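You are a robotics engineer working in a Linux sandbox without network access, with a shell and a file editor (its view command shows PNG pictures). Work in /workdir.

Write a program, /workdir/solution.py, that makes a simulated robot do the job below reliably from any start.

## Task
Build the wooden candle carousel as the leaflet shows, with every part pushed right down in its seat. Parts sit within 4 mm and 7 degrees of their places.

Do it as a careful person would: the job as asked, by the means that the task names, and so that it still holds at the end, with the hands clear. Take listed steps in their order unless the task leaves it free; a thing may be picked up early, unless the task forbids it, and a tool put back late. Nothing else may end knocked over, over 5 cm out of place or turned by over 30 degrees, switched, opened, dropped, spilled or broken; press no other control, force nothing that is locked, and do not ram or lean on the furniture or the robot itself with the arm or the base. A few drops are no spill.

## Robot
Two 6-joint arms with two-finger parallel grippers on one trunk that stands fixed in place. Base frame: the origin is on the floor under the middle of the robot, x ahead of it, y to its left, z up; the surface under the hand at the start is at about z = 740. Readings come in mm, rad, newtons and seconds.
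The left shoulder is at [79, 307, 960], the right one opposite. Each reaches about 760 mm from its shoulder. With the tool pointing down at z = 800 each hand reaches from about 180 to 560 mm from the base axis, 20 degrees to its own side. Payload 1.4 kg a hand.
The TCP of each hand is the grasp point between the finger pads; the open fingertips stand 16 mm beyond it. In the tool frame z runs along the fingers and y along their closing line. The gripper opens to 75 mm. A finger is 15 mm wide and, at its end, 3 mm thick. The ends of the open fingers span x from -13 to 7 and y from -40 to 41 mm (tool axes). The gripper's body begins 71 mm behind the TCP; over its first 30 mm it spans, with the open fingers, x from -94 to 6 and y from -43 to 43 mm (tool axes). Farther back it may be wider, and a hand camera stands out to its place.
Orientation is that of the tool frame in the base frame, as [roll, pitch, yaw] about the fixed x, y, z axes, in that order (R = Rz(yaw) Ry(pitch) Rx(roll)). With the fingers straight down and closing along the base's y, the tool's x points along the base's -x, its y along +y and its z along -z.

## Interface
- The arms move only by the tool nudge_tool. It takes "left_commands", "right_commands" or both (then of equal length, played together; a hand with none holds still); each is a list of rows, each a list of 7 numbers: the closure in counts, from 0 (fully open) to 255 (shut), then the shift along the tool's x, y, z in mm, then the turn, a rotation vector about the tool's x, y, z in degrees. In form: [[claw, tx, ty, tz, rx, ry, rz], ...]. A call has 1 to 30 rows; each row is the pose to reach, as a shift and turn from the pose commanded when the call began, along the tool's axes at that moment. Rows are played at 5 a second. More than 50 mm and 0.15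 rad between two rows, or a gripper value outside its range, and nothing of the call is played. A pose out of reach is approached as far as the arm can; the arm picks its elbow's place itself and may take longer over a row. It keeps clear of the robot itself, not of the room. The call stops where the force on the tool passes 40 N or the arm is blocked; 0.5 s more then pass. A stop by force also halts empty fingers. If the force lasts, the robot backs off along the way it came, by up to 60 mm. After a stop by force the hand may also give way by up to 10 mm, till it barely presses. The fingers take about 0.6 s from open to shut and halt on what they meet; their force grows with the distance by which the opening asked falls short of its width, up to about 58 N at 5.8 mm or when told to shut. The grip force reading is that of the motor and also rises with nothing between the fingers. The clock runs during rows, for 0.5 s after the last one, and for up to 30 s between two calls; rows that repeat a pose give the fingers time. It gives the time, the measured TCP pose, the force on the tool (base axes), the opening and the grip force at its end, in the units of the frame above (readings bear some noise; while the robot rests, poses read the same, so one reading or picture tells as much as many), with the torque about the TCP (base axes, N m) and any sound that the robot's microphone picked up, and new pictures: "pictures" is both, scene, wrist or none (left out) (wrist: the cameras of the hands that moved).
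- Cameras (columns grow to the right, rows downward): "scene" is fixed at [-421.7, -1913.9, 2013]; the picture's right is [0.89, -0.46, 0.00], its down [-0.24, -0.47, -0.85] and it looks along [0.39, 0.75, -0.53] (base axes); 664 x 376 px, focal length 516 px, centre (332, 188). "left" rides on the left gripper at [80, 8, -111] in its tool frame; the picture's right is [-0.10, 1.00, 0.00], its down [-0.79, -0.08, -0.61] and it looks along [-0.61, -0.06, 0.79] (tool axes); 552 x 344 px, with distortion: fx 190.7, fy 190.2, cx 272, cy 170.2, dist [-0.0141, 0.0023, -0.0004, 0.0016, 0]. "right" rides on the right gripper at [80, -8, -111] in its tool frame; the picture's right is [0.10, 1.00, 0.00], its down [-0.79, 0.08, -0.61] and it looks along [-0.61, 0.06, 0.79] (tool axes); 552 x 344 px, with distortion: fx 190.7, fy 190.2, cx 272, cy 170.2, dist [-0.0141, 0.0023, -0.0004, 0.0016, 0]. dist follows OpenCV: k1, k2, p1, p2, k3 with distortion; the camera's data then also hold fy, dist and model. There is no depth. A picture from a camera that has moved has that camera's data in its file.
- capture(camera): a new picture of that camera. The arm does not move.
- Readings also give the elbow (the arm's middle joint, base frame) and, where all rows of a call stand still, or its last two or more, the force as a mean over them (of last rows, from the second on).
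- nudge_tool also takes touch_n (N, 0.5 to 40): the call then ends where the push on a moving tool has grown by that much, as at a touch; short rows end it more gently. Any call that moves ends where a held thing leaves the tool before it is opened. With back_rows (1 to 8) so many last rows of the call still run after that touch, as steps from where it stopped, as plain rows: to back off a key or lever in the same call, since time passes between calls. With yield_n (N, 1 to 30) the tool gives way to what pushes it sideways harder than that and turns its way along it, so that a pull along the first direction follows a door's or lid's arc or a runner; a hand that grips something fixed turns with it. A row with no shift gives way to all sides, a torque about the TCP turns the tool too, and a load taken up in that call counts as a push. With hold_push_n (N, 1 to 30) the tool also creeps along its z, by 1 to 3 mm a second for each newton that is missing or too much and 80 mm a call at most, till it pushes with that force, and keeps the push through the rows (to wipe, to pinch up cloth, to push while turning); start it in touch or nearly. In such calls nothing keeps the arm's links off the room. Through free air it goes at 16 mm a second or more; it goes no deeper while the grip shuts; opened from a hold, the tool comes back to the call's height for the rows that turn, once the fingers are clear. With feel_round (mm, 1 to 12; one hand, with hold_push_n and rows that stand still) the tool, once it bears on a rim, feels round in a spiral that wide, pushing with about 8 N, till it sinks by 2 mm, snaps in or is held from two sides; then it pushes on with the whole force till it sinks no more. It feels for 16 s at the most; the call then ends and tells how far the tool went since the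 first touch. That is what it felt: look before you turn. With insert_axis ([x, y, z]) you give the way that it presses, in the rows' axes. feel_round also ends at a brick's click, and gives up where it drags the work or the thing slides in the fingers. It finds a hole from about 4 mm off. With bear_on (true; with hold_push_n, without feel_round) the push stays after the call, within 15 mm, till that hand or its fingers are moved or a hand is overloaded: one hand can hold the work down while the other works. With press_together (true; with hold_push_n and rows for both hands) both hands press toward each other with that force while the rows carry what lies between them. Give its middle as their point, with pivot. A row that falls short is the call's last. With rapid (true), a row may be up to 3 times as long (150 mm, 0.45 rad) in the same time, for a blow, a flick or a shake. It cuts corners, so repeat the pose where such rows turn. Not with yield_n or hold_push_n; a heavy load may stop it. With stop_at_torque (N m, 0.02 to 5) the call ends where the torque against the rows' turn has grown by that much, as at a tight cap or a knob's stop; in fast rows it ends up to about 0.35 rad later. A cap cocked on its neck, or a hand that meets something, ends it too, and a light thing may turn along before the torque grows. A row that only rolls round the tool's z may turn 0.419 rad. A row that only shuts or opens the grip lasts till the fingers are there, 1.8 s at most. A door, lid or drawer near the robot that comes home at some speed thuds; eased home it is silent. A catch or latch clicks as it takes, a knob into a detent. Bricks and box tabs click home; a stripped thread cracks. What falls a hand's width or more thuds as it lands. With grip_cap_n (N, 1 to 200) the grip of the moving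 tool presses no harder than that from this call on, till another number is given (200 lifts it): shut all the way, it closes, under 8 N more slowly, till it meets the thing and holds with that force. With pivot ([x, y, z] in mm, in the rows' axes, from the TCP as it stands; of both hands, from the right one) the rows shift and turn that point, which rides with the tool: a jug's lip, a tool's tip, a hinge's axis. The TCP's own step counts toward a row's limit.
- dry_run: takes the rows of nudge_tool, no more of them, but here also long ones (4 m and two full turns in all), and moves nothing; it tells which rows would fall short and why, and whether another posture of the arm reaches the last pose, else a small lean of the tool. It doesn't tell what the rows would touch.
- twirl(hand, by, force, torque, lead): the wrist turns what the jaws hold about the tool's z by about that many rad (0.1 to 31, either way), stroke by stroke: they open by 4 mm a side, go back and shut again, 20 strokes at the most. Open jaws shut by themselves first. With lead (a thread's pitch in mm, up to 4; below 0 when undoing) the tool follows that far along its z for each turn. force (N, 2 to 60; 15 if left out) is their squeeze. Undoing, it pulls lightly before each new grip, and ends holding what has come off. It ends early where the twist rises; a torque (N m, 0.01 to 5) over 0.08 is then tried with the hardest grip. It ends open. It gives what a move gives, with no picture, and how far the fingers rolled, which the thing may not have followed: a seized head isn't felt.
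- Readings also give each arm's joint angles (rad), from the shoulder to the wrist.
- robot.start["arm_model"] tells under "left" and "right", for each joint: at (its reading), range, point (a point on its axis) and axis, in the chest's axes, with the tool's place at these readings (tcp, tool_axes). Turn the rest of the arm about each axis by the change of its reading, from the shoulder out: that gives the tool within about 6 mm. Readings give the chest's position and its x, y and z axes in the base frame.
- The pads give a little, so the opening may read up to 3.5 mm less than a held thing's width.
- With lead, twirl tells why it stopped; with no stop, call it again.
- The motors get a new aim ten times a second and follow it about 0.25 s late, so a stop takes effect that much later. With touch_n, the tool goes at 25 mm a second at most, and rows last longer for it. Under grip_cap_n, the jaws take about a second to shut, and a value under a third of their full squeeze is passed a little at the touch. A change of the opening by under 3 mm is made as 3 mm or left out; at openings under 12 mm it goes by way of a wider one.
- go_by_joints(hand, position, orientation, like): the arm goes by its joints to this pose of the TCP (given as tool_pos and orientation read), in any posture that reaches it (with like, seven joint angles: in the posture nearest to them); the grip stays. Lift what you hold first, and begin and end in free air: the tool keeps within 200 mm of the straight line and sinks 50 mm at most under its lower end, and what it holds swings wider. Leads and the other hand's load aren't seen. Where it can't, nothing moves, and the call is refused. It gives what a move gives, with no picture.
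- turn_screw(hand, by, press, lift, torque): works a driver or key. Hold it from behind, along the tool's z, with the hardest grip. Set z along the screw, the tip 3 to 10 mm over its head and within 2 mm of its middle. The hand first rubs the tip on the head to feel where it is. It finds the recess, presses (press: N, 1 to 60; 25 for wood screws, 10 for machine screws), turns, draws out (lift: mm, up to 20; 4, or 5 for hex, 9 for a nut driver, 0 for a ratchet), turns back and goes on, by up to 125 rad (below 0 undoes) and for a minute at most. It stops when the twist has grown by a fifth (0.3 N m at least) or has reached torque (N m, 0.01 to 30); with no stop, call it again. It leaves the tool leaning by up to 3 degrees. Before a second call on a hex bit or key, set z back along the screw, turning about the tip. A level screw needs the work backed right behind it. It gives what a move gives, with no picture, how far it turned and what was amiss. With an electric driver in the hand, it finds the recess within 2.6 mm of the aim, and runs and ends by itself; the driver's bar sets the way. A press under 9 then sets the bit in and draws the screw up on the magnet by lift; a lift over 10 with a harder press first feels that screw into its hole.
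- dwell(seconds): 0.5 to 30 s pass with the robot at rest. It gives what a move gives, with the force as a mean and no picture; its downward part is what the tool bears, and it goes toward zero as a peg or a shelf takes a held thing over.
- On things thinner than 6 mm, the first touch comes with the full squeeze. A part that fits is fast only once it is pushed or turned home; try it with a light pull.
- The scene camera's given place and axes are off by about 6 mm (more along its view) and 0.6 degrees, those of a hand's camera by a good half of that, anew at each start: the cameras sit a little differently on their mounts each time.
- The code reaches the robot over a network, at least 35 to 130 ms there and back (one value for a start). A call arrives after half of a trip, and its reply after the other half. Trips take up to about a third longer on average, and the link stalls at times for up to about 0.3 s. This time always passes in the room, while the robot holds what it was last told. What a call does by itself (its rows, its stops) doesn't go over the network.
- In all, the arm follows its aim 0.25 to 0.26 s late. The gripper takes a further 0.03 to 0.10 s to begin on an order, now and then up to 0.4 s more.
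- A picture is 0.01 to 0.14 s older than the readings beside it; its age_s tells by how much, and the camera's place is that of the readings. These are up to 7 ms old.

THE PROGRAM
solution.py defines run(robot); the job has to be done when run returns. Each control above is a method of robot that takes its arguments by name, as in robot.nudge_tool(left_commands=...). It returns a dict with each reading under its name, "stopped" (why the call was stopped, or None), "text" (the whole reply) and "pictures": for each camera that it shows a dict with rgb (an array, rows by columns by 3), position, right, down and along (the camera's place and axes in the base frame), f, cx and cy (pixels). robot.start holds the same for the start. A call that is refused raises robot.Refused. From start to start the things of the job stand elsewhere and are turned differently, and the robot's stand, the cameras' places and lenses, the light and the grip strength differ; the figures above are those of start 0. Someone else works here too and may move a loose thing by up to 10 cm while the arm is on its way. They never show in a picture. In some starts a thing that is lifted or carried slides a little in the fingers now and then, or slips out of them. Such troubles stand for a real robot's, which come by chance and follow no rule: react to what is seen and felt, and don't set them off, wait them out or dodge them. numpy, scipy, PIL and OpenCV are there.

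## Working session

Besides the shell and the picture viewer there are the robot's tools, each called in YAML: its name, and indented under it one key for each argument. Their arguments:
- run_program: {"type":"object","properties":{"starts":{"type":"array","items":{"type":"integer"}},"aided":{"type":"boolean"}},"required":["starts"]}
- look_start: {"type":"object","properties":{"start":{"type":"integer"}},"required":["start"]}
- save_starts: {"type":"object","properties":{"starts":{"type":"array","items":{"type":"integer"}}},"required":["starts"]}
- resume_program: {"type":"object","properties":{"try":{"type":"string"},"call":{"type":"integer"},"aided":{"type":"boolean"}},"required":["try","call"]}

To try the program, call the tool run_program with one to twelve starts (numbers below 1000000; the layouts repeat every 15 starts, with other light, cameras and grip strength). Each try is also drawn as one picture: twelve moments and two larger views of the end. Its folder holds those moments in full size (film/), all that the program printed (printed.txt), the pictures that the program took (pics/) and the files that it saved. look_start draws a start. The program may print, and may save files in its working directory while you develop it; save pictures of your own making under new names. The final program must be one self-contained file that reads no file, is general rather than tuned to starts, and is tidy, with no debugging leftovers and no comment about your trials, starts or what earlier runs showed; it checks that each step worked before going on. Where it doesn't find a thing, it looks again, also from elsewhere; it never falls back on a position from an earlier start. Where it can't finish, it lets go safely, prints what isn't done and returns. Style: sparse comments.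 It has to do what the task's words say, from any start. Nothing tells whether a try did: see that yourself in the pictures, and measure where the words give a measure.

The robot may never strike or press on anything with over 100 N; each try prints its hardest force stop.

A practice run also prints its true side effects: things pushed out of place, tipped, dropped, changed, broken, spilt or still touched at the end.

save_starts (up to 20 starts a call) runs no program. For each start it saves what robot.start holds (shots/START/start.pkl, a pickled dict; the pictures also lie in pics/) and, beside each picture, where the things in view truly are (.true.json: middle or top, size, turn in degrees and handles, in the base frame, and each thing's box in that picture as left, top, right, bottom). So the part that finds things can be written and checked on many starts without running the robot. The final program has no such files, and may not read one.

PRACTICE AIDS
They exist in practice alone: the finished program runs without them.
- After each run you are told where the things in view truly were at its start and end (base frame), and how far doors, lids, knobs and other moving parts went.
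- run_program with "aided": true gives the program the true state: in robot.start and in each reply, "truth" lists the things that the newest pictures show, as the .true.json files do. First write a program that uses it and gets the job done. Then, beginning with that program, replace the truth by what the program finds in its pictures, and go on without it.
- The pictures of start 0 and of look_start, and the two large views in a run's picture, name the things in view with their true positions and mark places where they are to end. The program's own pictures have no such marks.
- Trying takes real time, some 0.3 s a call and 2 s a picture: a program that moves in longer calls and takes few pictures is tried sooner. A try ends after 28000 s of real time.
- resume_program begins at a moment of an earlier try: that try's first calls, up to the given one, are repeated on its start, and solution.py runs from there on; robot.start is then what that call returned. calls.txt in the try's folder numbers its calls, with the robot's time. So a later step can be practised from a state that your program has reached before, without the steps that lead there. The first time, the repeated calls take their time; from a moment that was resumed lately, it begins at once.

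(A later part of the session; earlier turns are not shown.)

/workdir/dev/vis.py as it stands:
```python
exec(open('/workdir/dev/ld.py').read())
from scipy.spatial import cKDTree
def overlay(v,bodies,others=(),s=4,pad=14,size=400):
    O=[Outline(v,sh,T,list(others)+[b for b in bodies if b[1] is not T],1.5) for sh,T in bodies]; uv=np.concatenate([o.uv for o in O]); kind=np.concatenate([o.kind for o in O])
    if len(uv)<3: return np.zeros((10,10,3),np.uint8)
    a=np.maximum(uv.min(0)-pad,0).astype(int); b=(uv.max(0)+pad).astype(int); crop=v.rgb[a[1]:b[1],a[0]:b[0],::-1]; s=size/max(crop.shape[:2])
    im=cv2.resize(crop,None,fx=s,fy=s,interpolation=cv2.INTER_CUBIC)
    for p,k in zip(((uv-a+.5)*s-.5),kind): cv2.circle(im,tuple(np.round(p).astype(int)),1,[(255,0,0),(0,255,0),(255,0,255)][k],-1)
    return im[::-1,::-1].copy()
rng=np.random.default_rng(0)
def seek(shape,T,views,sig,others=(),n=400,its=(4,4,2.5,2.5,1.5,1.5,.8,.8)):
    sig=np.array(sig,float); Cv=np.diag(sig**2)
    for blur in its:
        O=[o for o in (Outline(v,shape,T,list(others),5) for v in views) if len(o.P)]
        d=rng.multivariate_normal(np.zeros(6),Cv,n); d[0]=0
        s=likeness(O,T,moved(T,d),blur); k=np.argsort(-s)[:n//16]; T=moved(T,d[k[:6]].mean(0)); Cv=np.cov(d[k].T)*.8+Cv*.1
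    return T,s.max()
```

```bash
cd /workdir && cat solution.py && cat dev/lib2.py
```

```text
exec(open('/workdir/dev/lib2.py').read())
def run(robot):
    w=resumed(robot,'/workdir/runs/021_start7/w2.pkl'); L,R=w.arms; base=w.all(BASE)[0]; sp=w.all(SPINDLE)[0]; t=w.all(CROSSBAR)[0]; P=w.all(PILLAR)
    R.aim=R.q.copy(); sync(R)
    for x in P: w.put(x,min(PILLAR_HOLES,key=lambda h:norm((h-x.local)[:2,3]))@pose([0,0,-14]),[.3,.3,.3,.005,.005,0],base)
    drag(w,R,t,[16,0,14],[-62,0,0]); note(w,'w0.pkl')
    p=ready(w,t,base.place@pose([0,0,140.4])@turn(UP,np.array([0,np.pi])),lift=60); note(w,'w1.pkl')
    take(w,p,t,45); bar_in(w,p,t,base,sp,P); note(w,'w2.pkl')
exec(open('/workdir/dev/vis.py').read())
sys.path.insert(0,'/workdir/dev'); from truths import truths
NAMES={'carousel base':BASE,'crossbar':CROSSBAR,'green tree':TREE,'red hub':HUB,'white turntable':TURNTABLE,'spindle':SPINDLE,'turned pillar':PILLAR,'vane':VANE}
def arms_of(robot,err=None):
    A=[Arm(robot,s) for s in SIDES]; A[0].other,A[1].other=A[1],A[0]
    if err:
        for a in A: a.error=pickle.load(open(err,'rb'))[a.side].copy()
    return A
def held_by(w,a): return next((t for t in w.things if t.holder is a),None)
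def travel(w,a,q,step=32):
    c=Room(w,a,spacing=5).way(a.q,q,a.opening,held_by(w,a),rng)
    if c is None: print('no way'); return False
    a.move(a.path(c,step)); return True
def viewpoint(w,a,X,az,el,dist,n=20000,sa=.2):
    az=az*DEG+rng.normal(0,sa,n); e=el*DEG+rng.normal(0,.1,n); d=dist*rng.uniform(1,2.2,n); az0=np.median(az)
    ray=np.c_[np.cos(az)*np.cos(e),np.sin(az)*np.cos(e),-np.sin(e)]
    T=turn(UP,az+rng.normal(0,.35,n))@turn(EY,np.pi-rng.uniform(-.5,1.4,n))@turn(EX,rng.normal(0,.3,n))@turn(UP,rng.normal(0,.4,n))
    T[:,:3,3]=X-ray*d[:,None]-(T[:,:3,:3]@a.mount()[:3,3])
    Y=apply(inv(T@a.mount()),X); u,v=Y[:,0]/Y[:,2],Y[:,1]/Y[:,2]
    q,room=a.solve(T); ok=(Y[:,2]>0)&(room>0.12)&(abs(u)<.8)&(v<-.2)&(v>-.6)
    cost=d/dist+3*abs(e-el*DEG)+abs(az-az0)+abs(u)*.3+abs(v+.4); k=np.nonzero(ok)[0]; k=k[np.argsort(cost[k])][:600]; R=Room(w,a,spacing=5)
    for i in range(0,len(k),32):
        g=R.gaps(q[k[i:i+32]],a.opening,held_by(w,a))>20
        if g.any(): return q[k[i:i+32]][g][0]
PICS=[]
def observe(w,things,V,tag=None):
    places,seen,eq=w.fit(things,V); before=[t.place for t in things]; w.update(*eq)
    for v in V:
        if norm(v.q-v.chain.q)<.002: v.rest=v.chain.error[REST].copy()
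        v.update()
    if tag:
        print(tag,' '.join(f'{t.part.name[:4]} {s[:,1].sum()/max(s[:,0].sum(),1):.2f} d{norm(offset(t.place,b)[:3]):.1f},{norm(offset(t.place,b)[3:])*57:.1f}' for t,s,b in zip(things,seen,before)))
        for k,v in enumerate(V): cv2.imwrite(f'o{len(PICS):02d}_{tag}.png',overlay(v,[t.body for t in things],w.bodies(things),size=500)); PICS.append(tag)
def dump(w,name='w.pkl'):
    pickle.dump(dict(P=w.P,clutter=w.clutter,arms=[{k:getattr(a,k) for k in('error','q','aim','play','bias','claw')} for a in w.arms],things=[(t.part.name,t.local,None if t.holder is None else t.holder.side if hasattr(t.holder,'side') else w.things.index(t.holder)) for t in w.things]),open(name,'wb'))
def restore(robot,name,moved_=True):
    D=pickle.load(open(name,'rb')); A=arms_of(robot); w=World(A,D['P']); w.clutter=D['clutter']
    for a,d in zip(A,D['arms']):
        for k,x in d.items():
            if moved_ or k=='error': setattr(a,k,x)
    parts={p.name:p for p in (BASE,SPINDLE,TURNTABLE,TREE,PILLAR,CANDLE,CROSSBAR,HUB,VANE,BOARD,RACK)}
    for i,(n,l,h) in enumerate(D['things']): w.things.append(Thing(parts[n],l,None,2*ERRORS+6*i))
    for t,(n,l,h) in zip(w.things,D['things']): t.holder=None if h is None else A[SIDES.index(h)] if isinstance(h,str) else w.things[h]
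    w.postures=[a.q for a in A]
    return w
def resumed(robot,name,n=7):
    st=pickle.load(open(f'/workdir/shots/{n}/start.pkl','rb'))
    for k in ('arm_model','chest position'): robot.start[k]=st[k]
    w=restore(robot,name)
    for a in w.arms:
        if abs(a.motor_angles(robot.start)-a.q).max()>.003: print('resume mismatch',a.side,a.motor_angles(robot.start)-a.q)
    return w
def sync(a):
    T=a.fk(a.q); r=a.robot.go_by_joints(hand=a.side,position=T[:3,3].tolist(),orientation=Rotation.from_matrix(T[:3,:3]).as_euler('xyz').tolist())
    a.aim=a.q.copy(); a.read(r); a.other.read(r)
def choose(w,a,t,seat,points,tilts,opening,pad=(0,0,0),back=35,lift=0,free_yaw=True,but=(),heads=None,minroom=.12):
    R=Room(w,a,but=[t]); Ro=Room(w,a,but=[x for x in w.things if x is not t]); best=[]
    az=lambda p: np.arctan2(*(p[:2]-a.points[0,:2])[::-1])
    G=np.array([pose(apply(t.place,p))@aimed(h,ti*DEG)@pose(-np.array(pad,float)) for p in points for ti in tilts for h in (az(t.place[:3,3])+np.arange(-60,61,10)*DEG if heads is None else heads)])
    q,room=a.solve(G); G,q=G[room>minroom],q[room>minroom]
    sc=np.min([R.fingers(G,opening)+8,R.fingers(G@pose([0,0,-back]),opening)+8,R.body(G),Ro.body(G)+4,R.links(q),np.full(len(G),20)],0)-5*abs(q[:,4]-np.pi/2)-2*abs(q[:,5]); k=np.argsort(-sc)[:40]
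    for T,s in zip(G[k],sc[k]):
        g=inv(t.place)@T; S=(np.reshape(seat,(-1,1,4,4))@turn(UP,np.arange(0,360,10 if free_yaw is True else free_yaw)*DEG)).reshape(-1,4,4); q,room=a.solve(S@g); room=np.minimum(room,a.solve(shifted(S,UP*lift)@g)[1]); S,q,room=S[room>minroom],q[room>minroom],room[room>minroom]
        if len(S):
            s2=np.min([R.fingers(S@g,opening)+8,R.body(S@g),R.links(q),np.full(len(S),s),np.full(len(S),16)],0)+10*np.minimum(room,.5)-3*abs(q[:,4]-np.pi/2)-abs(q[:,5]); j=s2.argmax(); best.append((s2[j],g,S[j],s))
    best.sort(key=lambda b:-b[0]); assert best,'no grasp'; print('grasp score',round(best[0][0],1),round(best[0][3],1),best[0][1][:3,3],'tilt',round(np.arccos(-(t.place@best[0][1])[2,2])/DEG)); return best[0][1:3]
def settle(a,T,tol=1.2,point=np.zeros(3),n=3):
    for k in range(n):
        a.move(a.line(T,12))
        if norm(apply(a.place,point)-apply(T,point))<tol: break
def pick(w,a,t,g,opening,lift,force=40,back=35,see=()):
    a.grip(opening); travel(w,a,a.solve(t.place@g@pose([0,0,-back]),2)[0]); w.loosen(t,[1,1,0,0,0,.02*bool(t.part.turns)]); observe(w,[t,*see],[a.view()],'pre')
    a.move(a.line(t.place@g,12)); a.home_in(np.zeros(3),(t.place@g)[:3,3],0,.6); print('at grasp',offset(inv(t.place)@a.place,g)*[1,1,1,57,57,57]); a.grip(0,force,6); print('width',a.opening,a.reply[a.side+'_grasp_force'])
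    w.hand_over(t,a); mid=apply(t.local,g[:3,3]); t.local=shifted(t.local,[0,-mid[1],0]); w.loosen(t,[1,.3,1,.03,.03,.03],g[:3,3])
    a.move(a.line(shifted(a.place,UP*lift),10)); observe(w,[t],[a.view()],'held'); print('in hand',offset(inv(t.local),g)*[1,1,1,57,57,57])
def rel(w,t,b,tag='',rim=None,u=None,tip=np.zeros(3)):
    L=inv(b.place if rim is None else pose(apply(rim,tip),np.array([u,np.cross(UP,u),UP]).T))@t.place@pose(tip); a=t.holder; print(tag,L[:3,3],'lean',L[:2,2]/DEG,*(('Fz',round(force(a),1),'w',a.opening) if isinstance(a,Arm) else ())); return L
def press(a,t,places,forces,tip=np.zeros(3),hold=1):
    places=list(places)+[places[-1]]*hold; forces=np.array(list(forces)+[forces[-1]]*hold,float)
    Q=a.solve(np.array(places)@inv(t.local),2)[0]
    a.follow(Q,push=([apply(T,tip) for T in places],forces))
def ramp_to(A,B,n): return list(moved(A,np.linspace(0,1,n+1)[1:,None]*offset(B,A)))
def tilted_in(w,a,t,b,rim,u,theta,d,r,depth,err=(0,0,0),Fz=3,Fu=.7,Fend=6,log=True,tip=np.zeros(3),look=(),sg=1):
    """rim: world pose of the thing with its tip at the hole's rim"""
    rim=shifted(rim,err); lean=lambda p,th: moved(rim@pose(tip),np.r_[p,sg*np.cross(UP,u)*th])@pose(-tip); say=(lambda s:rel(w,t,b,'   '+s,rim,u,tip)) if log else (lambda s:0)
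    H=lean(-d*u+UP*5,theta); a.move(a.line(H@inv(t.local),12)); C=lean(-d*u,theta)
    if look:
        L0=inv(b.place)@rim; observe(w,[t,b],[x.view() for x in look],'tilt'); rim=b.place@L0; C=lean(-d*u,theta)
    t0=a.reply['time']; m=a.home_in(apply(t.local,tip),apply(C,tip),4,.5); say(f'hover {m:.1f} {a.reply["time"]-t0:.0f}s')
    p=apply(t.place,tip); J=a.jacobian(a.q,p)[2,1]; dq=(apply(C,tip)[2]-.7-p[2])/J; e=np.eye(6)[1]; a.send([a.q-a.bias+e*(dq*k+DRAG[1]) for k in (.5,1,1)]); say('touch')
    D=lean(u*0.5-UP,theta); press(a,t,ramp_to(C,D,4),[-UP*Fz+u*Fu*k/4 for k in range(1,5)],tip); say('slid')
    E=lean(-UP*3,0); press(a,t,ramp_to(D,E,6),[-UP*Fz+u*Fu*(1-k/6) for k in range(1,7)],tip); say('upright')
    G=lean(-UP*depth,0); n=int(depth/4)+1; press(a,t,ramp_to(E,G,n)+[G]*2,[-UP*Fz]*n+[-UP*Fend]*2,tip); return rel(w,t,b,'  down',rim,u,tip)
def force(a): return np.linalg.lstsq(a.jacobian(a.q)[:3].T/(STIFFNESS*DRAG)[:,None],(a.q-a.aim-a.bias)/DRAG,rcond=None)[0][2]
def release(w,a,t,holder,opening,back=40,spread=(.5,.5,1,.02,.02,.02),look=None):
    a.send([a.q-a.bias]*2); a.grip(opening,None,2); w.hand_over(t,holder); w.loosen(t,spread); a.move(a.line(a.place@pose([0,0,-back]),12)); observe(w,[t,holder],[x.view() for x in look or [a]],'seated'); L=rel(w,t,holder,'SEATED'); print('yaw',np.arctan2(L[1,0],L[0,0])/DEG)
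def across(a): return unit(a.place[:3,1]*[1,1,0])
def note(w,name): dump(w,name); print('##',name,max(a.reply['time'] for a in w.arms))
def spin(w,a,handle,z,angle,things,opening=30,tilts=(35,45,55,65)):
    R=Room(w,a,but=[handle]); Ro=Room(w,a,but=[x for x in w.things if x is not handle]); c=apply(handle.place,[0,0,z]); best=(-99,)
    for ti in tilts:
        for h in np.arange(-180,180,10)*DEG:
            T=pose(c)@aimed(h+np.linspace(0,angle,7),ti*DEG); q,room=a.solve(T)
            if room.min()>.1:
                s=min(R.fingers(T,opening).min()+6,R.body(T).min(),Ro.body(T).min()+4,15)+10*room.min()
                if s>best[0]: best=(s,h,ti)
    s,h,ti=best; T=pose(c)@aimed(h,ti*DEG); print('spin',round(s,1),ti); y0=[t.place for t in things]
    a.grip(opening); travel(w,a,a.solve(T@pose([0,0,-35]),2)[0]); a.move(a.line(T,12)); a.home_in(np.zeros(3),c,0,.6); a.grip(0,15,6)
    a.move(list(a.solve(pose(c)@aimed(h+np.linspace(0,angle,int(abs(angle)/.08)+2),ti*DEG),2)[0])); a.grip(opening,None,2); a.move(a.line(a.place@pose([0,0,-40]),12))
    for t in things: t.local=t.local@turn(UP,angle); w.loosen(t,[0,0,0,.005,.005,.1])
    observe(w,things,[a.view()],'spun'); print('spun',angle/DEG,[round(offset(t.place,b)[5]/DEG,1) for t,b in zip(things,y0)])
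_read=Arm.read
def read_(self,reply):
    _read(self,reply); odd=[l for l in reply.get('text','').split('\n') if not l.startswith(('left','right','time','chest')) and l.strip()]
    if odd and self.side=='right' and getattr(self,'said',None)!=odd and self.other:
        self.said=odd; print('REPLY',reply['time'],odd,{k:v for k,v in reply.items() if k not in ('text','pictures','truth') and not k.startswith(('left','right','time','chest'))})
        print('arm gaps',cKDTree(arm_cloud(self)).query(arm_cloud(self.other))[0].min())
        if STRICT: raise SystemExit
Arm.read=read_; STRICT=True
_move=Arm.move
def move_(self,Q,**k):
    _move(self,Q,**k)
    if abs(self.q-Q[-1]).max()>.05: print('SHORT',self.side,(self.q-Q[-1])*1e3); raise SystemExit
Arm.move=move_
def park(w,a): travel(w,a,a.solve(pose([300,500*a.sign,1030])@aimed(.7*a.sign,.3))[0])
def score(w,t,V):
    s=w.fit([t],V)[1]; return s[...,1].sum()/max(s[...,0].sum(),1)
def refind(w,t,V,sig=(40,40,0,0,0,.3),floor=.25):
    if score(w,t,V)>floor: return
    best=max((seek(t.part,moved(t.place,rng.normal(size=6)*sig*(k>0)*.7),V,np.array(sig)*.6,w.bodies([t]),its=(8,8,4,4,2.5,1.5,.8)) for k in range(6)),key=lambda x:x[1])
    print('refound',t.part.name,offset(best[0],t.place)*[1,1,1,57,57,57],round(best[1],2)); w.put(t,best[0] if t.holder is None else inv(t.holder.place)@best[0],np.array(sig)*.1+[0,0,.3,.002,.002,0],t.holder)
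def show(p,t):
    if not p.arm: return 'none'
    ti=lambda T:f'{np.arccos(-T[2,2])/DEG:.0f}'
    return f'{p.arm.side} c{p.cost:.1f} w{p.width:.0f} at {p.grasp[:3,3].round()} tilt {ti(t.place@p.grasp)}->{ti(p.goal@p.grasp)} to {p.goal[:3,3].round()}'
def rooms_for(w,t): return [Room(w,a,but=[t],alone=True) for a in w.arms]
def clear_other(w,a):
    o=a.other
    if norm(o.place[:3,3]-[300,500*o.sign,1030])>30: park(w,o)
def take(w,p,t,force=30,rise=30):
    a,g=p.arm,p.grasp; clear_other(w,a); a.grip(opening_for(p.width)); assert travel(w,a,a.solve(t.place@g@BACK,2)[0]); w.loosen(t,[1,1,.2,.003,.003,.02]); V=[a.view()]; refind(w,t,V); observe(w,[t],V,'pre')
    a.move(a.line(t.place@g@pose([0,0,-6]),12)); a.home_in(np.zeros(3),(t.place@g@pose([0,0,-6]))[:3,3],0,.6); a.move(a.line(t.place@g,3)); a.home_in(np.zeros(3),(t.place@g)[:3,3],0,.6)
    print(' at grasp',offset(inv(t.place)@a.place,g)*[1,1,1,57,57,57]); a.grip(0,force,6); print(' width',a.opening,'of',round(p.width,1))
    w.hand_over(t,a); mid=apply(t.local,g[:3,3]); t.local=shifted(t.local,[0,-mid[1],0]); w.loosen(t,[1,.3,1,.04,.04,.04],g[:3,3])
    a.move(a.line(shifted(a.place,UP*rise),10)); observe(w,[t],[a.view()],'held'); print(' in hand',offset(inv(t.local),g)*[1,1,1,57,57,57])
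def setdown(w,p,t):
    a=p.arm; T=p.goal@inv(t.local); assert travel(w,a,a.solve(shifted(T,UP*25),2)[0]); a.move(a.line(shifted(T,UP*5),8)); a.move(a.line(shifted(T,UP*.5),2)); print(' down',offset(t.place,p.goal)*[1,1,1,57,57,57])
    a.grip(opening_for(p.width),None,3); w.hand_over(t,None); flat=p.lying; w.put(t,flat,[3,3,.3,.02,.02,.1]); a.move(a.line(a.place@BACK,10)); V=[a.view()]; refind(w,t,V,(10,10,.3,.02,.02,.2)); observe(w,[t],V,'laid'); print(' lies',offset(t.place,flat)*[1,1,1,57,57,57])
def ready(w,t,goals,cost=None,rise=30,lift=30,worst=8):
    cost=np.zeros(len(goals)) if cost is None else cost
    for _ in range(3):
        R=rooms_for(w,t); p=carry_plan(R,t.part,t.place,goals,cost,True,rise,lift); print('direct',show(p,t))
        if p.cost<worst: return p
        f=fetch_plan(R,t.part,t.place,goals,cost,rise,lift); print('fetch',show(f,t)); assert f.arm
        take(w,f,t,20); setdown(w,f,t)
def lower(a,t,tip,z,n=3):
    p=apply(t.place,tip); dq=(z-p[2])/a.jacobian(a.q,p)[2,1]; e=np.eye(6)[1]; a.send([a.q-a.bias+e*(dq*k+np.sign(dq)*DRAG[1]) for k in [*np.linspace(0,1,n+1)[1:],1]])
def drag(w,a,t,point,shift,F=4):
    c=apply(t.place,point); h=np.arctan2(*(c-a.points[0])[1::-1]); corner=np.array([5.5,0,16]); T=pose(c)@aimed(h,44*DEG)@pose(-corner)
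    a.grip(0,20,4); assert travel(w,a,a.solve(shifted(T,UP*25),2)[0]); w.loosen(t,[1,1,0,0,0,.01]); V=[a.view()]; refind(w,t,V); observe(w,[t],V,'predrag'); c=apply(t.place,point); T=pose(c)@aimed(h,44*DEG)@pose(-corner)
    a.move(a.line(shifted(T,UP*5),8)); a.home_in(corner,c,4,.8); n=int(norm(shift)/8)+1; Ts=[shifted(T,UP*2),T,T]+[shifted(T,np.array(shift)*k/n) for k in range(1,n+1)]; Ts+=Ts[-1:]; Q=a.solve(np.array(Ts),2)[0]
    a.follow(Q,push=([apply(x,corner) for x in Ts],[0*UP,0*UP,-UP*F]+[-UP*F+unit(shift)*F*.4]*(n+1))); print(' tip',apply(a.place,corner)-c,force(a)); got=(apply(a.place,corner)-c)*[1,1,0]
    a.send([a.q-a.bias]); a.move(a.line(shifted(a.place,UP*30),10)); b=t.place; w.put(t,shifted(b,got),[8,8,.3,.002,.002,.15]); V=[a.view()]; refind(w,t,V,(25,25,0,0,0,.3)); observe(w,[t],V,'dragged'); print(' moved',offset(t.place,b)*[1,1,1,57,57,57])
def bar_in(w,p,t,base,sp,pillars):
    a=p.arm; seat=inv(base.place)@p.goal; near=np.array([78*np.sign(p.grasp[0,3]),0,0.]); O=np.zeros(3); ws=[t,sp,*pillars]
    assert travel(w,a,a.solve(shifted(p.goal,UP*68)@inv(t.local),2)[0])
    for x in ws[1:]: w.loosen(x,[0,0,0,.006,.006,0])
    observe(w,ws,[a.view()],'hover'); top=lambda: apply(sp.place,[0,0,189]); peg=lambda s: min((apply(x.place,[0,0,151]) for x in pillars),key=lambda P:norm(P-apply(t.place,s*near)))
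    def level(c,pitch=0):
        d=unit((peg(1)-peg(-1))*[1,1,0])*np.sign(near[0]); return pose(c,np.array([d,np.cross(UP,d),UP]).T)@turn(EY,pitch*np.sign(near[0]))
    for _ in range(3):
        a.move(a.line(level(top()+UP*5)@inv(t.local),8)); observe(w,ws,[a.view()],'over'); m=a.home_in(apply(t.local,O),top(),4,.4); print(' over spindle',round(m,1),apply(t.place,O)-top(),w.doubt(t,sp)[:3])
        lower(a,t,O,top()[2]-7,4); print(' on spindle',apply(t.place,O)-top(),force(a))
        if (apply(t.place,O)-top())[2]<-4.5: break
    for _ in range(3):
        a.move(a.line(level((peg(1)+peg(-1))/2+UP*8,.04)@inv(t.local),5)); w.loosen(t,[.3,.05,.3,0,.01,0],p.grasp[:3,3]); w.loosen(sp,[0,0,0,.01,.01,0]); observe(w,ws,[a.view()],'pegs'); m=a.home_in(apply(t.local,near),peg(1),4,.4)
        say=lambda s: print(' ',s,apply(t.place,near)-peg(1),apply(t.place,-near)-peg(-1),round(force(a),1))
        say('over pegs'); lower(a,t,near,peg(1)[2]-4.5,4); say('near peg')
        if (apply(t.place,near)-peg(1))[2]<-2.5: break
    C=t.place; D=level((peg(1)+peg(-1))/2-UP*5); press(a,t,ramp_to(C,D,5),[-UP*1]*5); say('level')
    E=shifted(D,-UP*11.6); press(a,t,ramp_to(D,E,4)+[E]*2,[-UP*3]*4+[-UP*7]*2); say('down'); a.send([a.q-a.bias]*2); say('eased')
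    release(w,a,t,base,opening_for(p.width),35)
```

```bash
cd /workdir && cat src/00_head.py src/05_shape.py src/10_arm.py src/12_motion.py src/15_parts.py
```

```text
"""Builds the candle carousel: spindle, turntable, trees, pillars, candles, crossbar, hub, vanes."""
import copy
import functools
import itertools

import cv2
import numpy as np
from scipy import ndimage
from scipy.spatial import ConvexHull, cKDTree
from scipy.spatial.transform import Rotation

UP = np.array([0.0, 0.0, 1.0])
EX, EY = np.eye(3)[:2]
DEG = np.pi / 180
TABLE = 740.0
SIDES = ("left", "right")
RANDOM = np.random.default_rng(0)


# ---------------------------------------------------------------- geometry

def unit(v):
    v = np.asarray(v, float)
    return v / np.maximum(np.linalg.norm(v, axis=-1, keepdims=True), 1e-12)


def norm(v):
    return np.sqrt((np.asarray(v, float) ** 2).sum(-1))


def skew(v):
    m = np.zeros(v.shape[:-1] + (3, 3))
    m[..., 2, 1], m[..., 0, 2], m[..., 1, 0] = v[..., 0], v[..., 1], v[..., 2]
    return m - m.swapaxes(-1, -2)


def rotation(v):
    v = np.asarray(v, float)
    a = np.maximum(norm(v), 1e-12)[..., None, None]
    k = skew(v) / a
    return np.eye(3) + np.sin(a) * k + (1 - np.cos(a)) * (k @ k)


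def rotvec(R):
    return Rotation.from_matrix(R.reshape(-1, 3, 3)).as_rotvec().reshape(R.shape[:-1])


def pose(p=(0, 0, 0), R=np.eye(3)):
    p = np.asarray(p, float)
    T = np.zeros(np.broadcast_shapes(p.shape[:-1], R.shape[:-2]) + (4, 4))
    T[..., :3, :3], T[..., :3, 3], T[..., 3, 3] = R, p, 1
    return T


def turn(axis, angle):
    return pose(R=rotation(np.multiply.outer(angle, axis)))


def inv(T):
    Rt = T[..., :3, :3].swapaxes(-1, -2)
    return pose(-(Rt @ T[..., :3, 3:])[..., 0], Rt)


def apply(T, P):
    P = np.asarray(P, float)
    if P.ndim == 1:
        return T[..., :3, :3] @ P + T[..., :3, 3]
    return P @ T[..., :3, :3].swapaxes(-1, -2) + T[..., None, :3, 3]


def moved(T, twist):
    """T shifted and turned about its own origin, along the outer axes."""
    return pose(T[..., :3, 3] + twist[..., :3], rotation(twist[..., 3:]) @ T[..., :3, :3])


def offset(T, origin):
    return np.concatenate([T[..., :3, 3] - origin[..., :3, 3],
                           rotvec(T[..., :3, :3] @ origin[..., :3, :3].swapaxes(-1, -2))], -1)


def shifted(T, d):
    return pose(d) @ T


def wrap(a):
    return (a + np.pi) % (2 * np.pi) - np.pi


def aimed(heading, tilt):
    """Tool orientation with level jaws, the fingers leaning by tilt toward heading."""
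    return turn(UP, heading) @ turn(EY, np.pi - np.asarray(tilt))



# ---------------------------------------------------------------- shapes

WOOD, RED, GREEN, WHITE, BLACK = range(5)
FAR = 30.0


def ring(radius, spacing):
    a = np.linspace(0, 2 * np.pi, max(int(2 * np.pi * radius / spacing), 8), endpoint=False)
    return np.c_[np.cos(a), np.sin(a), 0 * a]


def between(a, b, spacing):
    n = int(norm(np.subtract(b, a)) / spacing) + 1
    return np.add(a, np.outer((np.arange(n) + 0.5) / n, np.subtract(b, a)))


def table_of(*columns):
    n = max(len(c) for c in columns if np.ndim(c) == 2)
    return np.hstack([np.broadcast_to(c, (n, np.shape(c)[-1] if np.ndim(c) else 1)) for c in columns])


class Round:
    """A convex turned solid, given by its (radius, height) pairs from below.

    Rows of edges: place, direction, the two faces' normals, colour, is it a hole's rim.
    Rows of flanks: place on the axis, radius, normal (outward, upward), colour.
    """

    def __init__(self, profile, colour=WOOD, at=(0, 0)):
        outline = np.array([(0, profile[0][1]), *profile, (0, profile[-1][1])], float)
        normals = unit(np.diff(outline, axis=0)[:, ::-1] * [1, -1])
        at, widest = np.array([*at, 0.0]), outline[:, 0].max()
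        spacing, around = 1.5 + widest / 30, ring(1, 2 * np.arccos(widest / (widest + 0.2)))
        self.planes, self.edges, self.flanks, self.surface = [], [], [], []
        for k, (a, b) in enumerate(itertools.pairwise(outline)):
            n, before = normals[k], normals[k - 1]
            sides = (around if abs(n[0]) > 1e-6 else around[:1]) * n[0] + UP * n[1]
            self.planes.append(table_of(sides, -(sides @ at + n @ a)[:, None]))
            self.surface += [at + ring(r, 3) * r + UP * z for r, z in between(a, b, 3)]
            if k:
                out = ring(a[0], spacing)
                self.edges.append(table_of(at + out * a[0] + UP * a[1], np.cross(UP, out),
                                           out * before[0] + UP * before[1], out * n[0] + UP * n[1], colour, 0))
            if abs(n[0]) > 1e-6:
                r, z = between(a, b, spacing).T
                self.flanks.append(table_of(at + np.outer(z, UP), r[:, None], n, colour))
        self.corners = np.concatenate([at + around * r + UP * z for r, z in profile])


class Block:
    """The convex hull of some corners."""

    def __init__(self, corners, colour=WOOD):
        self.corners = np.array(corners, float)
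        hull = ConvexHull(self.corners)
        self.planes, self.edges, self.flanks, self.surface = [np.unique(hull.equations.round(4), axis=0)], [], [], []
        for f, (corner, normal) in enumerate(zip(self.corners[hull.simplices], hull.equations[:, :3])):
            for k, g in enumerate(hull.neighbors[f]):
                a, b, other = corner[k - 1], corner[k - 2], hull.equations[g, :3]
                if g > f and normal @ other < 0.999:
                    self.edges.append(table_of(between(a, b, 1.5 + norm(b - a) / 80), unit(b - a), normal, other, colour, 0))
                    self.surface.append(between(a, b, 3))
            self.surface += [between(corner[0] + t * (corner[1] - corner[0]), corner[0] + t * (corner[2] - corner[0]), 4)
                             for t in between([0], [1], 4 / norm(corner - corner[0]).max())[:, 0]]


def box(x, y, z, colour=WOOD):
    return Block(list(itertools.product(x, y, z)), colour)


def round_hole(centre, radius, colour=WOOD):
    out = ring(radius, 1.2)
    return table_of(centre + out * radius, np.cross(UP, out), UP, -out, colour, 1)


def square_hole(seat, width, colour=WOOD):
    sides = [(seat @ turn(UP, k * np.pi / 2))[:3, :3].T for k in range(4)]
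    return np.concatenate([table_of(seat[:3, 3] + between(x - y, x + y, 2.4 / width) * width / 2, y, UP, -x, colour, 1)
                           for x, y, _ in sides])


def thinned(P, spacing):
    cells = np.floor(P / spacing).astype(np.int64) @ [1, 1 << 20, 1 << 40]
    return P[np.unique(cells, return_index=True)[1]]


class Shape:
    """A union of convex solids, with the rims of its holes."""

    def __init__(self, solids, holes=()):
        self.solids = [np.concatenate(s.planes).astype(np.float32) for s in solids]
        self.corners = np.concatenate([s.corners for s in solids])
        self.middle = (self.corners.min(0) + self.corners.max(0)) / 2
        self.radius = norm(self.corners - self.middle).max()
        self.flanks = np.concatenate([np.zeros((0, 7))] + [f for s in solids for f in s.flanks])
        edges = np.concatenate([e for s in solids for e in s.edges] + list(holes))
        self.edges = edges[self.distance(edges[:, :3]) > -0.4]
        surface = np.concatenate([p for s in solids for p in s.surface] + [self.corners])
        self.surface = thinned(surface[self.distance(surface) > -0.4], 2.5)

    def distance(self, P):
        """How far P lies outside, at the least."""
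        flat = np.ascontiguousarray(P.reshape(-1, 3).T, np.float32)
        return np.min([(s[:, :3] @ flat + s[:, 3:]).max(0) for s in self.solids], 0).reshape(P.shape[:-1])

    def field(self):
        cell = max(1.0, self.radius / 50)
        low = self.corners.min(0) - FAR
        axes = [np.arange(a, b + cell, cell) for a, b in zip(low, self.corners.max(0) + FAR)]
        slices = [self.distance(np.stack(np.meshgrid(x, *axes[1:], indexing="ij"), -1)[0]) for x in axes[0]]
        return low.astype(np.float32), cell, np.minimum(slices, FAR).astype(np.float16)

    def gap(self, P):
        """The same from a table, and no farther than FAR."""
        low, cell, values = self.field
        k = ((P - low) * np.float32(1 / cell) + np.float32(0.5)).astype(np.int32)
        return values.ravel()[np.ravel_multi_index(np.moveaxis(k, -1, 0), values.shape, mode="clip")]

    def hides(self, eye, P, margin=-0.4):
        """Whether the shape, grown by margin, lies between the eye and P."""
        hidden = np.zeros(len(P), bool)
        d = P - eye
        t = np.clip(d @ (self.middle - eye) / (d * d).sum(1), 0, 1)
        near = np.nonzero(norm(eye + d * t[:, None] - self.middle) < self.radius + margin + 1)[0]
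        d = np.ascontiguousarray(d[near].T, np.float32)
        for s in self.solids if len(near) else ():
            slope = s[:, :3] @ d
            cross = (margin - s[:, 3] - s[:, :3] @ eye).astype(np.float32)[:, None] / np.where(slope == 0, 1e-9, slope)
            hidden[near] |= np.where(slope < 0, cross, 0).max(0, initial=0) < np.where(slope >= 0, cross, 1).min(0, initial=1)
        return hidden

    def outline(self, eye):
        """Edges as seen from eye: place, direction, outward, colour, kind (0 outline, 1 hole's rim, 2 crease)."""
        e = self.edges
        first, second = (((eye - e[:, :3]) * e[:, k:k + 3]).sum(1) > 0 for k in (6, 9))
        rim = e[:, 13] > 0
        crease = first & second & ~rim & ((e[:, 6:9] * e[:, 9:12]).sum(1) < 0.6)
        keep = np.where(rim, first, (first != second) | crease)
        rows = [np.c_[e[:, :6], np.where(rim[:, None], e[:, 9:12], e[:, 6:9] + e[:, 9:12]), e[:, 12], rim + 2 * crease][keep]]
        f = self.flanks
        to_eye = eye - f[:, :3]
        cosine = (f[:, 3] - f[:, 5] / f[:, 4] * to_eye[:, 2]) / np.maximum(norm(to_eye[:, :2]), 1e-6)
        f, to_eye, cosine = (a[abs(cosine) < 0.98] for a in (f, to_eye, cosine))
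        for side in (-1, 1):
            a = np.arctan2(to_eye[:, 1], to_eye[:, 0]) + side * np.arccos(cosine)
            out = np.c_[np.cos(a), np.sin(a), 0 * a]
            rows.append(np.c_[f[:, :3] + out * f[:, 3:4], UP * f[:, 4:5] - out * f[:, 5:6],
                              out * f[:, 4:5] + UP * f[:, 5:6], f[:, 6], 0 * a])
        return np.concatenate(rows)


def wedge(*sections):
    """A piece of the finger: sections of (z, least x, thickness), its pad in the plane y = 0."""
    return Block([(x, y, z) for z, back, thick in sections for x in (back, 6.5) for y in (0, thick)], BLACK)


FINGER = Shape([wedge((16, -5, 2.5), (2, -13, 3.5), (-18, -32, 7.5)),
                wedge((-18, -32, 7.5), (-44, -58, 19), (-55, -74, 25), (-71, -74, 25)),
                wedge((-55, -74, 25), (-60, -95, 25), (-71, -95, 25))])
PALM = Shape([box((-95, 6.5), (-43, 43), (-92, -62), BLACK), box((-97, -60), (-25, 25), (-111, -90), BLACK),
              Round([(30, -205), (30, -90)], BLACK, (-45, 0))])
CAMERA = Shape([Block([(x, y, z) for x, z in ((82, -105), (101, -124), (86, -137), (67, -120)) for y in (-22, 22)], BLACK),
                box((-20, 70), (-12, 12), (-129, -119), BLACK)])


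def hand_bodies(T, opening):
    """Shapes and places of the two fingers, the palm and the camera."""
    half = pose([0, opening / 2, 0])
    return [(FINGER, T @ half), (FINGER, T @ np.diag([1, -1, 1, 1]) @ half), (PALM, T), (CAMERA, T)]


def hides(bodies, eye, P, margin):
    hidden = np.zeros(len(P), bool)
    for shape, T in bodies:
        back = inv(T)
        hidden |= shape.hides(apply(back, eye), apply(back, P), margin)
    return hidden

# ---------------------------------------------------------------- arm

JOINTS = [0, 1, 3, 4, 5, 6]
# Errors of an arm: joint zeros, sag per N m, play by last motion, play by load, the arm's mounting,
# link lengths, the camera's mounting, its lens, and what is left over in the present posture.
ZERO, SAG, PLAY, LOAD, STAND, LINK, MOUNT, LENS, REST = (
    slice(a, b) for a, b in itertools.pairwise((0, 6, 12, 18, 24, 30, 33, 39, 42, 48)))
ERRORS = 48
ERROR_MEAN = np.zeros(ERRORS)
ERROR_MEAN[SAG] = 0, 7e-4, 4e-4, 5e-3, 6e-3, 5e-3
ERROR_MEAN[PLAY] = 2.7e-3, 6e-4, 1e-4, 1e-4, 1.2e-3, 8e-4
ERROR_MEAN[LOAD] = 0, 5e-4, 0, 1e-3, 1e-3, 1e-3
ERROR_SPREAD = np.r_[0.015, 0.012, 0.012, 0.04, 0.04, 0.04, 1e-6, 2e-4, 5e-4, 2e-3, 3e-3, 2e-3, [4e-4] * 6,
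                     1e-6, 1e-3, 1e-6, [1e-3] * 3, 4, 4, 4, 0.012, 0.012, 1e-6, [2e-3] * 3,
                     [2.5] * 3, [0.004] * 3, 0.006, 0.6, 0.6, [0.3] * 3, [1.2e-3] * 3]


class Chain:
    """Kinematics of one arm, with the errors between its motors and its hand."""

    def __init__(self, start, side):
        model, chest = start["arm_model"][side], np.array(start["chest position"])
        self.side, self.sign = side, 1 if side == "left" else -1
        self.at = np.array(model["at"])[JOINTS]
        self.low, self.high = np.array(model["range"])[JOINTS].T
        self.points = np.array(model["point"])[JOINTS] + chest
        self.axes = unit(np.array(model["axis"])[JOINTS])
        self.tool = pose(np.array(model["tcp"]) + chest,
                         Rotation.from_matrix(np.array(model["tool_axes"]).T).as_matrix())
        roll = self.tool[:3, 2]
        wrist = self.points[5] + roll * ((self.points[4] - self.points[5]) @ roll)
        self.wrist = apply(inv(self.tool), wrist)
        self.reach0 = norm((self.points[1] - self.points[0])[:2])
        self.links = norm(np.diff([*self.points[1:4], wrist], axis=0))
        self.plain0 = self.plain_angles(self.tool)[0]
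        self.sense = np.sign(np.diag(self.plain_angles(self.fk(self.at + 0.01 * np.eye(6)))[0] - self.plain0))
        along = unit([-0.6095, -0.0600 * self.sign, 0.7906])
        right = unit(np.cross([-0.7868, -0.0770 * self.sign, -0.6123], along))
        self.mount0 = pose([80, 8.2 * self.sign, -111], np.array([right, np.cross(along, right), along]).T)
        self.error = ERROR_MEAN.copy()

    def frames(self, q):
        q = np.asarray(q, float)
        R = rotation((q - self.at)[..., None] * self.axes)
        steps = pose(self.points - (R @ self.points[..., None])[..., 0], R)
        for j in range(1, 6):
            steps[..., j, :, :] = steps[..., j - 1, :, :] @ steps[..., j, :, :]
        points = (steps[..., :3, :3] @ self.points[..., None])[..., 0] + steps[..., :3, 3]
        axes = (steps[..., :3, :3] @ self.axes[..., None])[..., 0]
        return points, axes, steps[..., 5, :, :] @ self.tool

    def fk(self, q):
        return self.frames(q)[2]

    def jacobian(self, q, point=None):
        points, axes, T = self.frames(q)
        return np.c_[np.cross(axes, (T[:3, 3] if point is None else point) - points), axes].T

    def plain_angles(self, T):
        w = apply(T, self.wrist) - [*self.points[0, :2], self.points[1, 2]]
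        azimuth = np.arctan2(w[..., 1], w[..., 0])
        R = rotation(np.multiply.outer(-azimuth, UP)) @ T[..., :3, :3]
        pitch = np.arctan2(R[..., 0, 2], -R[..., 2, 2])
        a, b, c = self.links
        r = np.hypot(w[..., 0], w[..., 1]) - self.reach0 - c * np.sin(pitch)
        z = w[..., 2] + c * np.cos(pitch)
        bend = (r * r + z * z - a * a - b * b) / (2 * a * b)
        elbow = np.arccos(np.clip(bend, -1, 1))
        upper = np.arctan2(z, r) + np.arctan2(b * np.sin(elbow), a + b * np.cos(elbow))
        angles = [azimuth, upper, elbow, pitch - upper + elbow, np.arcsin(np.clip(R[..., 1, 2], -1, 1)),
                  np.arctan2(R[..., 1, 0], R[..., 1, 1])]
        return np.stack(angles, -1), bend

    def ik(self, T):
        """Joint angles, and the least room (rad) that they leave to a limit; below 0 is out of reach."""
        angles, bend = self.plain_angles(T)
        q = self.at + self.sense * (angles - self.plain0)
        room = np.minimum(q - self.low, self.high - q).min(-1)
        return q, np.minimum(room, np.where(bend < 1, 0.5 * (angles[..., 2] - 0.2), 0.9 - bend))

    def weight_torque(self, q):
        P, axes, T = self.frames(q)
        masses = [(P[..., 1, :] + P[..., 2, :]) / 2, (P[..., 2, :] + P[..., 3, :]) / 2,
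                  (P[..., 3, :] + P[..., 4, :]) / 2, P[..., 5, :], apply(T, [-35.0, 0, -100])]
        torque = 0
        for k, (centre, kg) in enumerate(zip(masses, (1.3, 1.0, 0.45, 0.4, 0.8))):
            moment = (np.cross(centre[..., None, :] - P, -UP) * axes).sum(-1)
            torque = torque + 9.81e-3 * kg * moment * (np.arange(6) <= k + 1)
        return torque

    def hand(self, q, play=0, error=None, load=0):
        """Where the tool truly is at these motor angles."""
        e = self.error if error is None else error
        torque = self.weight_torque(q) + load
        P, _, T = self.frames(q + e[..., ZERO] + e[..., SAG] * torque + e[..., PLAY] * play
                              + e[..., LOAD] * np.tanh(torque / 0.1))
        T = shifted(T, (np.diff(P[..., 1:5, :], axis=-2) * e[..., LINK, None]).sum(-2))
        stand = pose(self.points[0])
        return moved(moved(stand, e[..., STAND]) @ inv(stand) @ T, e[..., REST])

    def mount(self, error=None):
        return moved(self.mount0, (self.error if error is None else error)[..., MOUNT])

    def solve(self, T, rounds=1):
        """Motor angles that truly bring the tool to T, and their room."""
        q, room = self.ik(T)
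        for _ in range(rounds):
            q, room = self.ik(T @ inv(self.hand(q)) @ self.fk(q))
        return q, room

    def error_jacobian(self, q, play, camera):
        e = self.error + np.r_[np.zeros((1, ERRORS)), 1e-5 * np.eye(ERRORS)]
        T = self.hand(q, play, e) @ (self.mount(e) if camera else np.eye(4))
        return offset(T[1:], T[0]).T / 1e-5

    def motor_angles(self, reading):
        """Joint readings, refined by the finer reading of the tool's place."""
        q = np.array(reading[self.side + "_joint angles"])[JOINTS]
        T = pose(reading[self.side + "_tool_pos"],
                 Rotation.from_euler("xyz", reading[self.side + "_orientation"]).as_matrix())
        w = np.r_[[1 / 0.08] * 3, [1 / 4e-4] * 3]
        J = self.jacobian(q) * w[:, None]
        return q + np.linalg.solve(J.T @ J + np.eye(6) / 4e-4 ** 2, J.T @ (w * offset(T, self.fk(q))))


# The joints are springs with friction: N mm per rad, and how far they trail their aim.
STIFFNESS = np.array([80, 80, 80, 10, 10, 10]) * 1e3
DRAG = np.array([4.2, 14.5, 8, 10, 6.5, 6.5]) * 1e-3
STEP_SPREAD = np.array([1.5, 3.5, 3.5, 3.3, 2.3, 3]) * 1e-3
OPEN = 75.0


class Stopped(Exception):
    pass


class Arm(Chain):
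    """Moves one arm by its joints."""

    def __init__(self, robot, side):
        super().__init__(robot.start, side)
        self.robot, self.other, self.claw = robot, None, 0
        self.q = self.aim = self.motor_angles(robot.start)
        self.play, self.bias, self.load = np.zeros(6), np.zeros(6), np.zeros(6)
        self.read(robot.start)

    @property
    def place(self):
        return self.hand(self.q, self.play, load=self.load)

    def read(self, reply):
        q = self.motor_angles(reply)
        if abs(q - self.q).max() > 8e-4:
            lag = q - self.aim - self.bias
            self.q, self.play = q, np.tanh(lag / 0.002)
            self.load = (lag - np.clip(lag, -1.5 * DRAG, 1.5 * DRAG)) * STIFFNESS / 1000
        self.opening, self.reply = reply[self.side + "_grip_width"], reply

    def send(self, aims, claws=None, **options):
        claws = np.broadcast_to(self.claw if claws is None else claws, len(aims))
        steps = [self.path(pair, 44) for pair in itertools.pairwise([self.aim, *aims])]
        aims, claws = np.concatenate(steps), np.repeat(claws, [len(s) for s in steps])
        for k in range(0, len(aims), 30):
            T = inv(self.fk(self.aim)) @ self.fk(aims[k:k + 30])
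            rows = np.c_[claws[k:k + 30], T[:, :3, 3], rotvec(T[:, :3, :3]) / DEG]
            reply = self.robot.nudge_tool(**{self.side + "_commands": rows.tolist()}, **options)
            self.aim, self.claw = aims[k:k + 30][-1], claws[k:k + 30][-1]
            self.read(reply)
            self.other.read(reply)
            if reply["stopped"]:
                raise Stopped(reply["stopped"])

    def lead(self, Q):
        """Aims that make the joints follow Q in spite of their friction."""
        at, sense, aims = self.q, np.zeros(6), []
        for q in Q:
            go = abs(q - at) > 1.5e-3
            at, sense = np.where(go, q, at), np.where(go, np.sign(q - at), sense)
            aims.append(q + sense * DRAG - self.bias)
        return np.array(aims), sense

    def follow(self, Q, push=None, claws=None, **options):
        """Goes along motor angles, a row each. push is the force (N) on a point that each row adds."""
        aims, sense = self.lead(Q)
        if push is not None:
            aims = aims + [self.jacobian(q, p)[:3].T @ f / STIFFNESS for q, p, f in zip(Q, *push)]
        self.send(aims, claws, **options)
        return sense

    def path(self, corners, step):
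        """Rows through these motor angles."""
        rows = []
        for a, b in itertools.pairwise(corners):
            T = self.fk(np.linspace(a, b, 21))
            d = offset(T[1:], T[:-1])
            count = int(20 * max(norm(d[:, :3]).max() / step, norm(d[:, 3:]).max() / min(0.13, step / 300))) + 1
            rows += list(np.linspace(a, b, count + 1)[1:])
        return rows

    def line(self, T, step):
        """Motor angles along the straight way to T."""
        start = self.place
        d = offset(T, start)
        count = int(max(norm(d[:3]) / step, norm(d[3:]) / min(0.1, step / 100))) + 1
        Q, _ = self.solve(moved(start, np.linspace(0, 1, count + 1)[1:, None] * d), 2)
        return list(Q)

    def move(self, Q, **options):
        """Goes through free air, and learns from where it ends how the joints lie off their aims."""
        start = self.q
        sense = self.follow([*Q, Q[-1]], **options)
        sure = (abs(Q[-1] - start) > 0.02) & (sense == np.sign(Q[-1] - start))
        self.bias = self.bias + 0.25 * sure * np.clip(self.q - Q[-1], -0.01, 0.01)

    def step(self, change):
        """Moves some joints a little, while friction holds the others."""
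        self.send([self.q + change + np.sign(change) * DRAG - self.bias] * 2)

    def home_in(self, point, target, height, tolerance):
        """Brings a point of the tool to where the shoulder alone would lower it, by about height, onto target."""
        for _ in range(9):
            p = apply(self.place, point)
            J = self.jacobian(self.q, p)[:3]
            level = (J - np.outer(J[:, 1], J[2] / J[2, 1]))[:2].T
            levers = norm(level)
            pairs = [list(pair) for pair in itertools.combinations((0, 2, 3, 4), 2)]
            joints = [1] + min(pairs, key=lambda k: (STEP_SPREAD[k] * levers[k] + 40 / levers[k]).sum()
                               / abs(np.linalg.det(unit(level[k]))))
            change = np.zeros(6)
            change[joints] = np.linalg.solve(J[:, joints], target - p)
            miss, sink = change * levers, -change[1] * J[2, 1]
            change[abs(miss) < tolerance] = 0
            if abs(sink - height) > 1.2 + 0.3 * height:
                change[1] = (height - sink) / J[2, 1]
            if not change.any():
                break
            self.step(change)
        return norm(miss)

    def grip(self, opening, force=None, rows=1):
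        claw = 255 * (1 - np.clip(opening, 0, OPEN) / OPEN)
        self.send([self.aim] * rows, claw, **({} if force is None else {"grip_cap_n": force}))

    def view(self):
        picture = self.robot.capture(camera=self.side)["pictures"][self.side]
        return View(picture, self, self.q, self.play, self.opening)

# ---------------------------------------------------------------- the kit

def slab(x, y, height, corner):
    cuts = (0, corner), (0.3 * corner, 0.3 * corner), (corner, 0)
    return Block([(sx * (x - a), sy * (y - b), z) for sx in (-1, 1) for sy in (-1, 1) for a, b in cuts for z in (0, height)])


def spokes(count, radius, z):
    return [turn(UP, 2 * np.pi * k / count) @ pose([radius, 0, z]) for k in range(count)]


def beads(z):
    """The turned ring between two necks of a pillar."""
    return [Round([(9, z - 6), (7, z - 3)]), Round([(7, z - 3), (9, z), (7, z + 3)]), Round([(7, z + 3), (8.7, z + 8)])]


class Part(Shape):
    """A shape of the kit. It looks the same in so many turns about z (0 for a round one)."""

    def __init__(self, name, turns, solids, holes=()):
        super().__init__(solids, holes)
        self.name, self.turns = name, turns


CUPS = [pose([x, y, 30.5]) for x in (-49.5, 49.5) for y in (-58, 58)]
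PILLAR_HOLES, TREE_HOLES, VANE_HOLES = spokes(2, 78, 20), spokes(3, 34, 8.5), spokes(6, 21, 14.7)
BOARD_HOLES = [pose([48 * k - 120, -13, 24.5]) for k in range(6)]
BLADE = pose([0, 0, 7.35]) @ turn(EX, 30 * DEG)

BASE = Part("base", 2, [Round([(98, 0), (98, 20)]), Round([(8.9, 20), (8.9, 35.5)])]
            + [Round([(10, 20), (10, 30.5)], at=c[:2, 3]) for c in CUPS],
            [round_hole([0, 0, 35.5], 4.2)] + [round_hole(h[:3, 3], 6) for h in PILLAR_HOLES]
            + [round_hole(c[:3, 3], 7.4) for c in CUPS])
SPINDLE = Part("spindle", 0, [Round([(3.9, 0), (3.9, 186), (2.7, 189)]), Round([(8.9, 34.7), (8.9, 38.8)])])
TURNTABLE = Part("turntable", 3, [Round([(50, 0), (50, 8.5)], WHITE), Round([(11.9, 8.5), (11.9, 27)])],
                 [round_hole([0, 0, 27], 4.2)] + [round_hole(h[:3, 3], 3.4, WHITE) for h in TREE_HOLES])
TREE = Part("tree", 0, [Round([(3.15, 0), (3.15, 8)]), Round([(7.7, 8), (7.7, 13)]), Round([(13, 13), (8, 28.5)], GREEN),
                        Round([(10.6, 28.5), (5.4, 43.7)], GREEN), Round([(7.7, 43.7), (1, 62)], GREEN)])
PILLAR = Part("pillar", 0, [Round([(5.6, 0), (5.6, 14)]), Round([(9, 14), (9, 24)]), *beads(30), Round([(8.7, 38), (8.7, 110)]),
                            *beads(116), Round([(8.9, 124), (8.9, 134.4)]), Round([(4.9, 134.4), (4.9, 149), (3.6, 151)])])
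CANDLE = Part("candle", 0, [Round([(6.85, 0), (6.85, 62), (2.5, 69)], RED)])
CROSSBAR = Part("crossbar", 2, [slab(92, 12, 14, 8)],
                [round_hole([x, 0, 14], r) for x, r in ((-78, 5.3), (0, 4.75), (78, 5.3))])
HUB = Part("hub", 6, [Round([(29, 0), (29, 14.7)], RED), Round([(9, 14.7), (9, 23.7), (4.9, 28)]),
                      Round([(4.9, 28), (6.9, 33.4), (3.7, 39)])], [square_hole(h, 8, RED) for h in VANE_HOLES])
VANE = Part("vane", 1, [box((-3.75, 3.75), (-3.75, 3.75), (-14, 0)), box((-3.75, 45.7), (-4.73, 4.73), (0, 12.7)),
                        Block(apply(BLADE, [(x, s * w, z) for x, w in ((30, 8.1), (84.2, 20.2), (90.2, 13.2))
                                            for s in (-1, 1) for z in (-1.5, 1.5)]))])
BOARD = Part("board", 1, [slab(146, 31, 24.5, 3)], [square_hole(h, 8.5) for h in BOARD_HOLES])
RACK = Part("rack", 1, [slab(126, 52, 24, 3)], [round_hole([x, -30, 24], 3.5) for x in (-52, 0, 52)])
IN_RACK = ([(SPINDLE, pose([0, 30, 4]))] + [(PILLAR, pose([x, 30, 10])) for x in (-52, 52)]
           + [(CANDLE, pose([x, y, 4])) for x in (-104, 104) for y in (-30, 30)])
```

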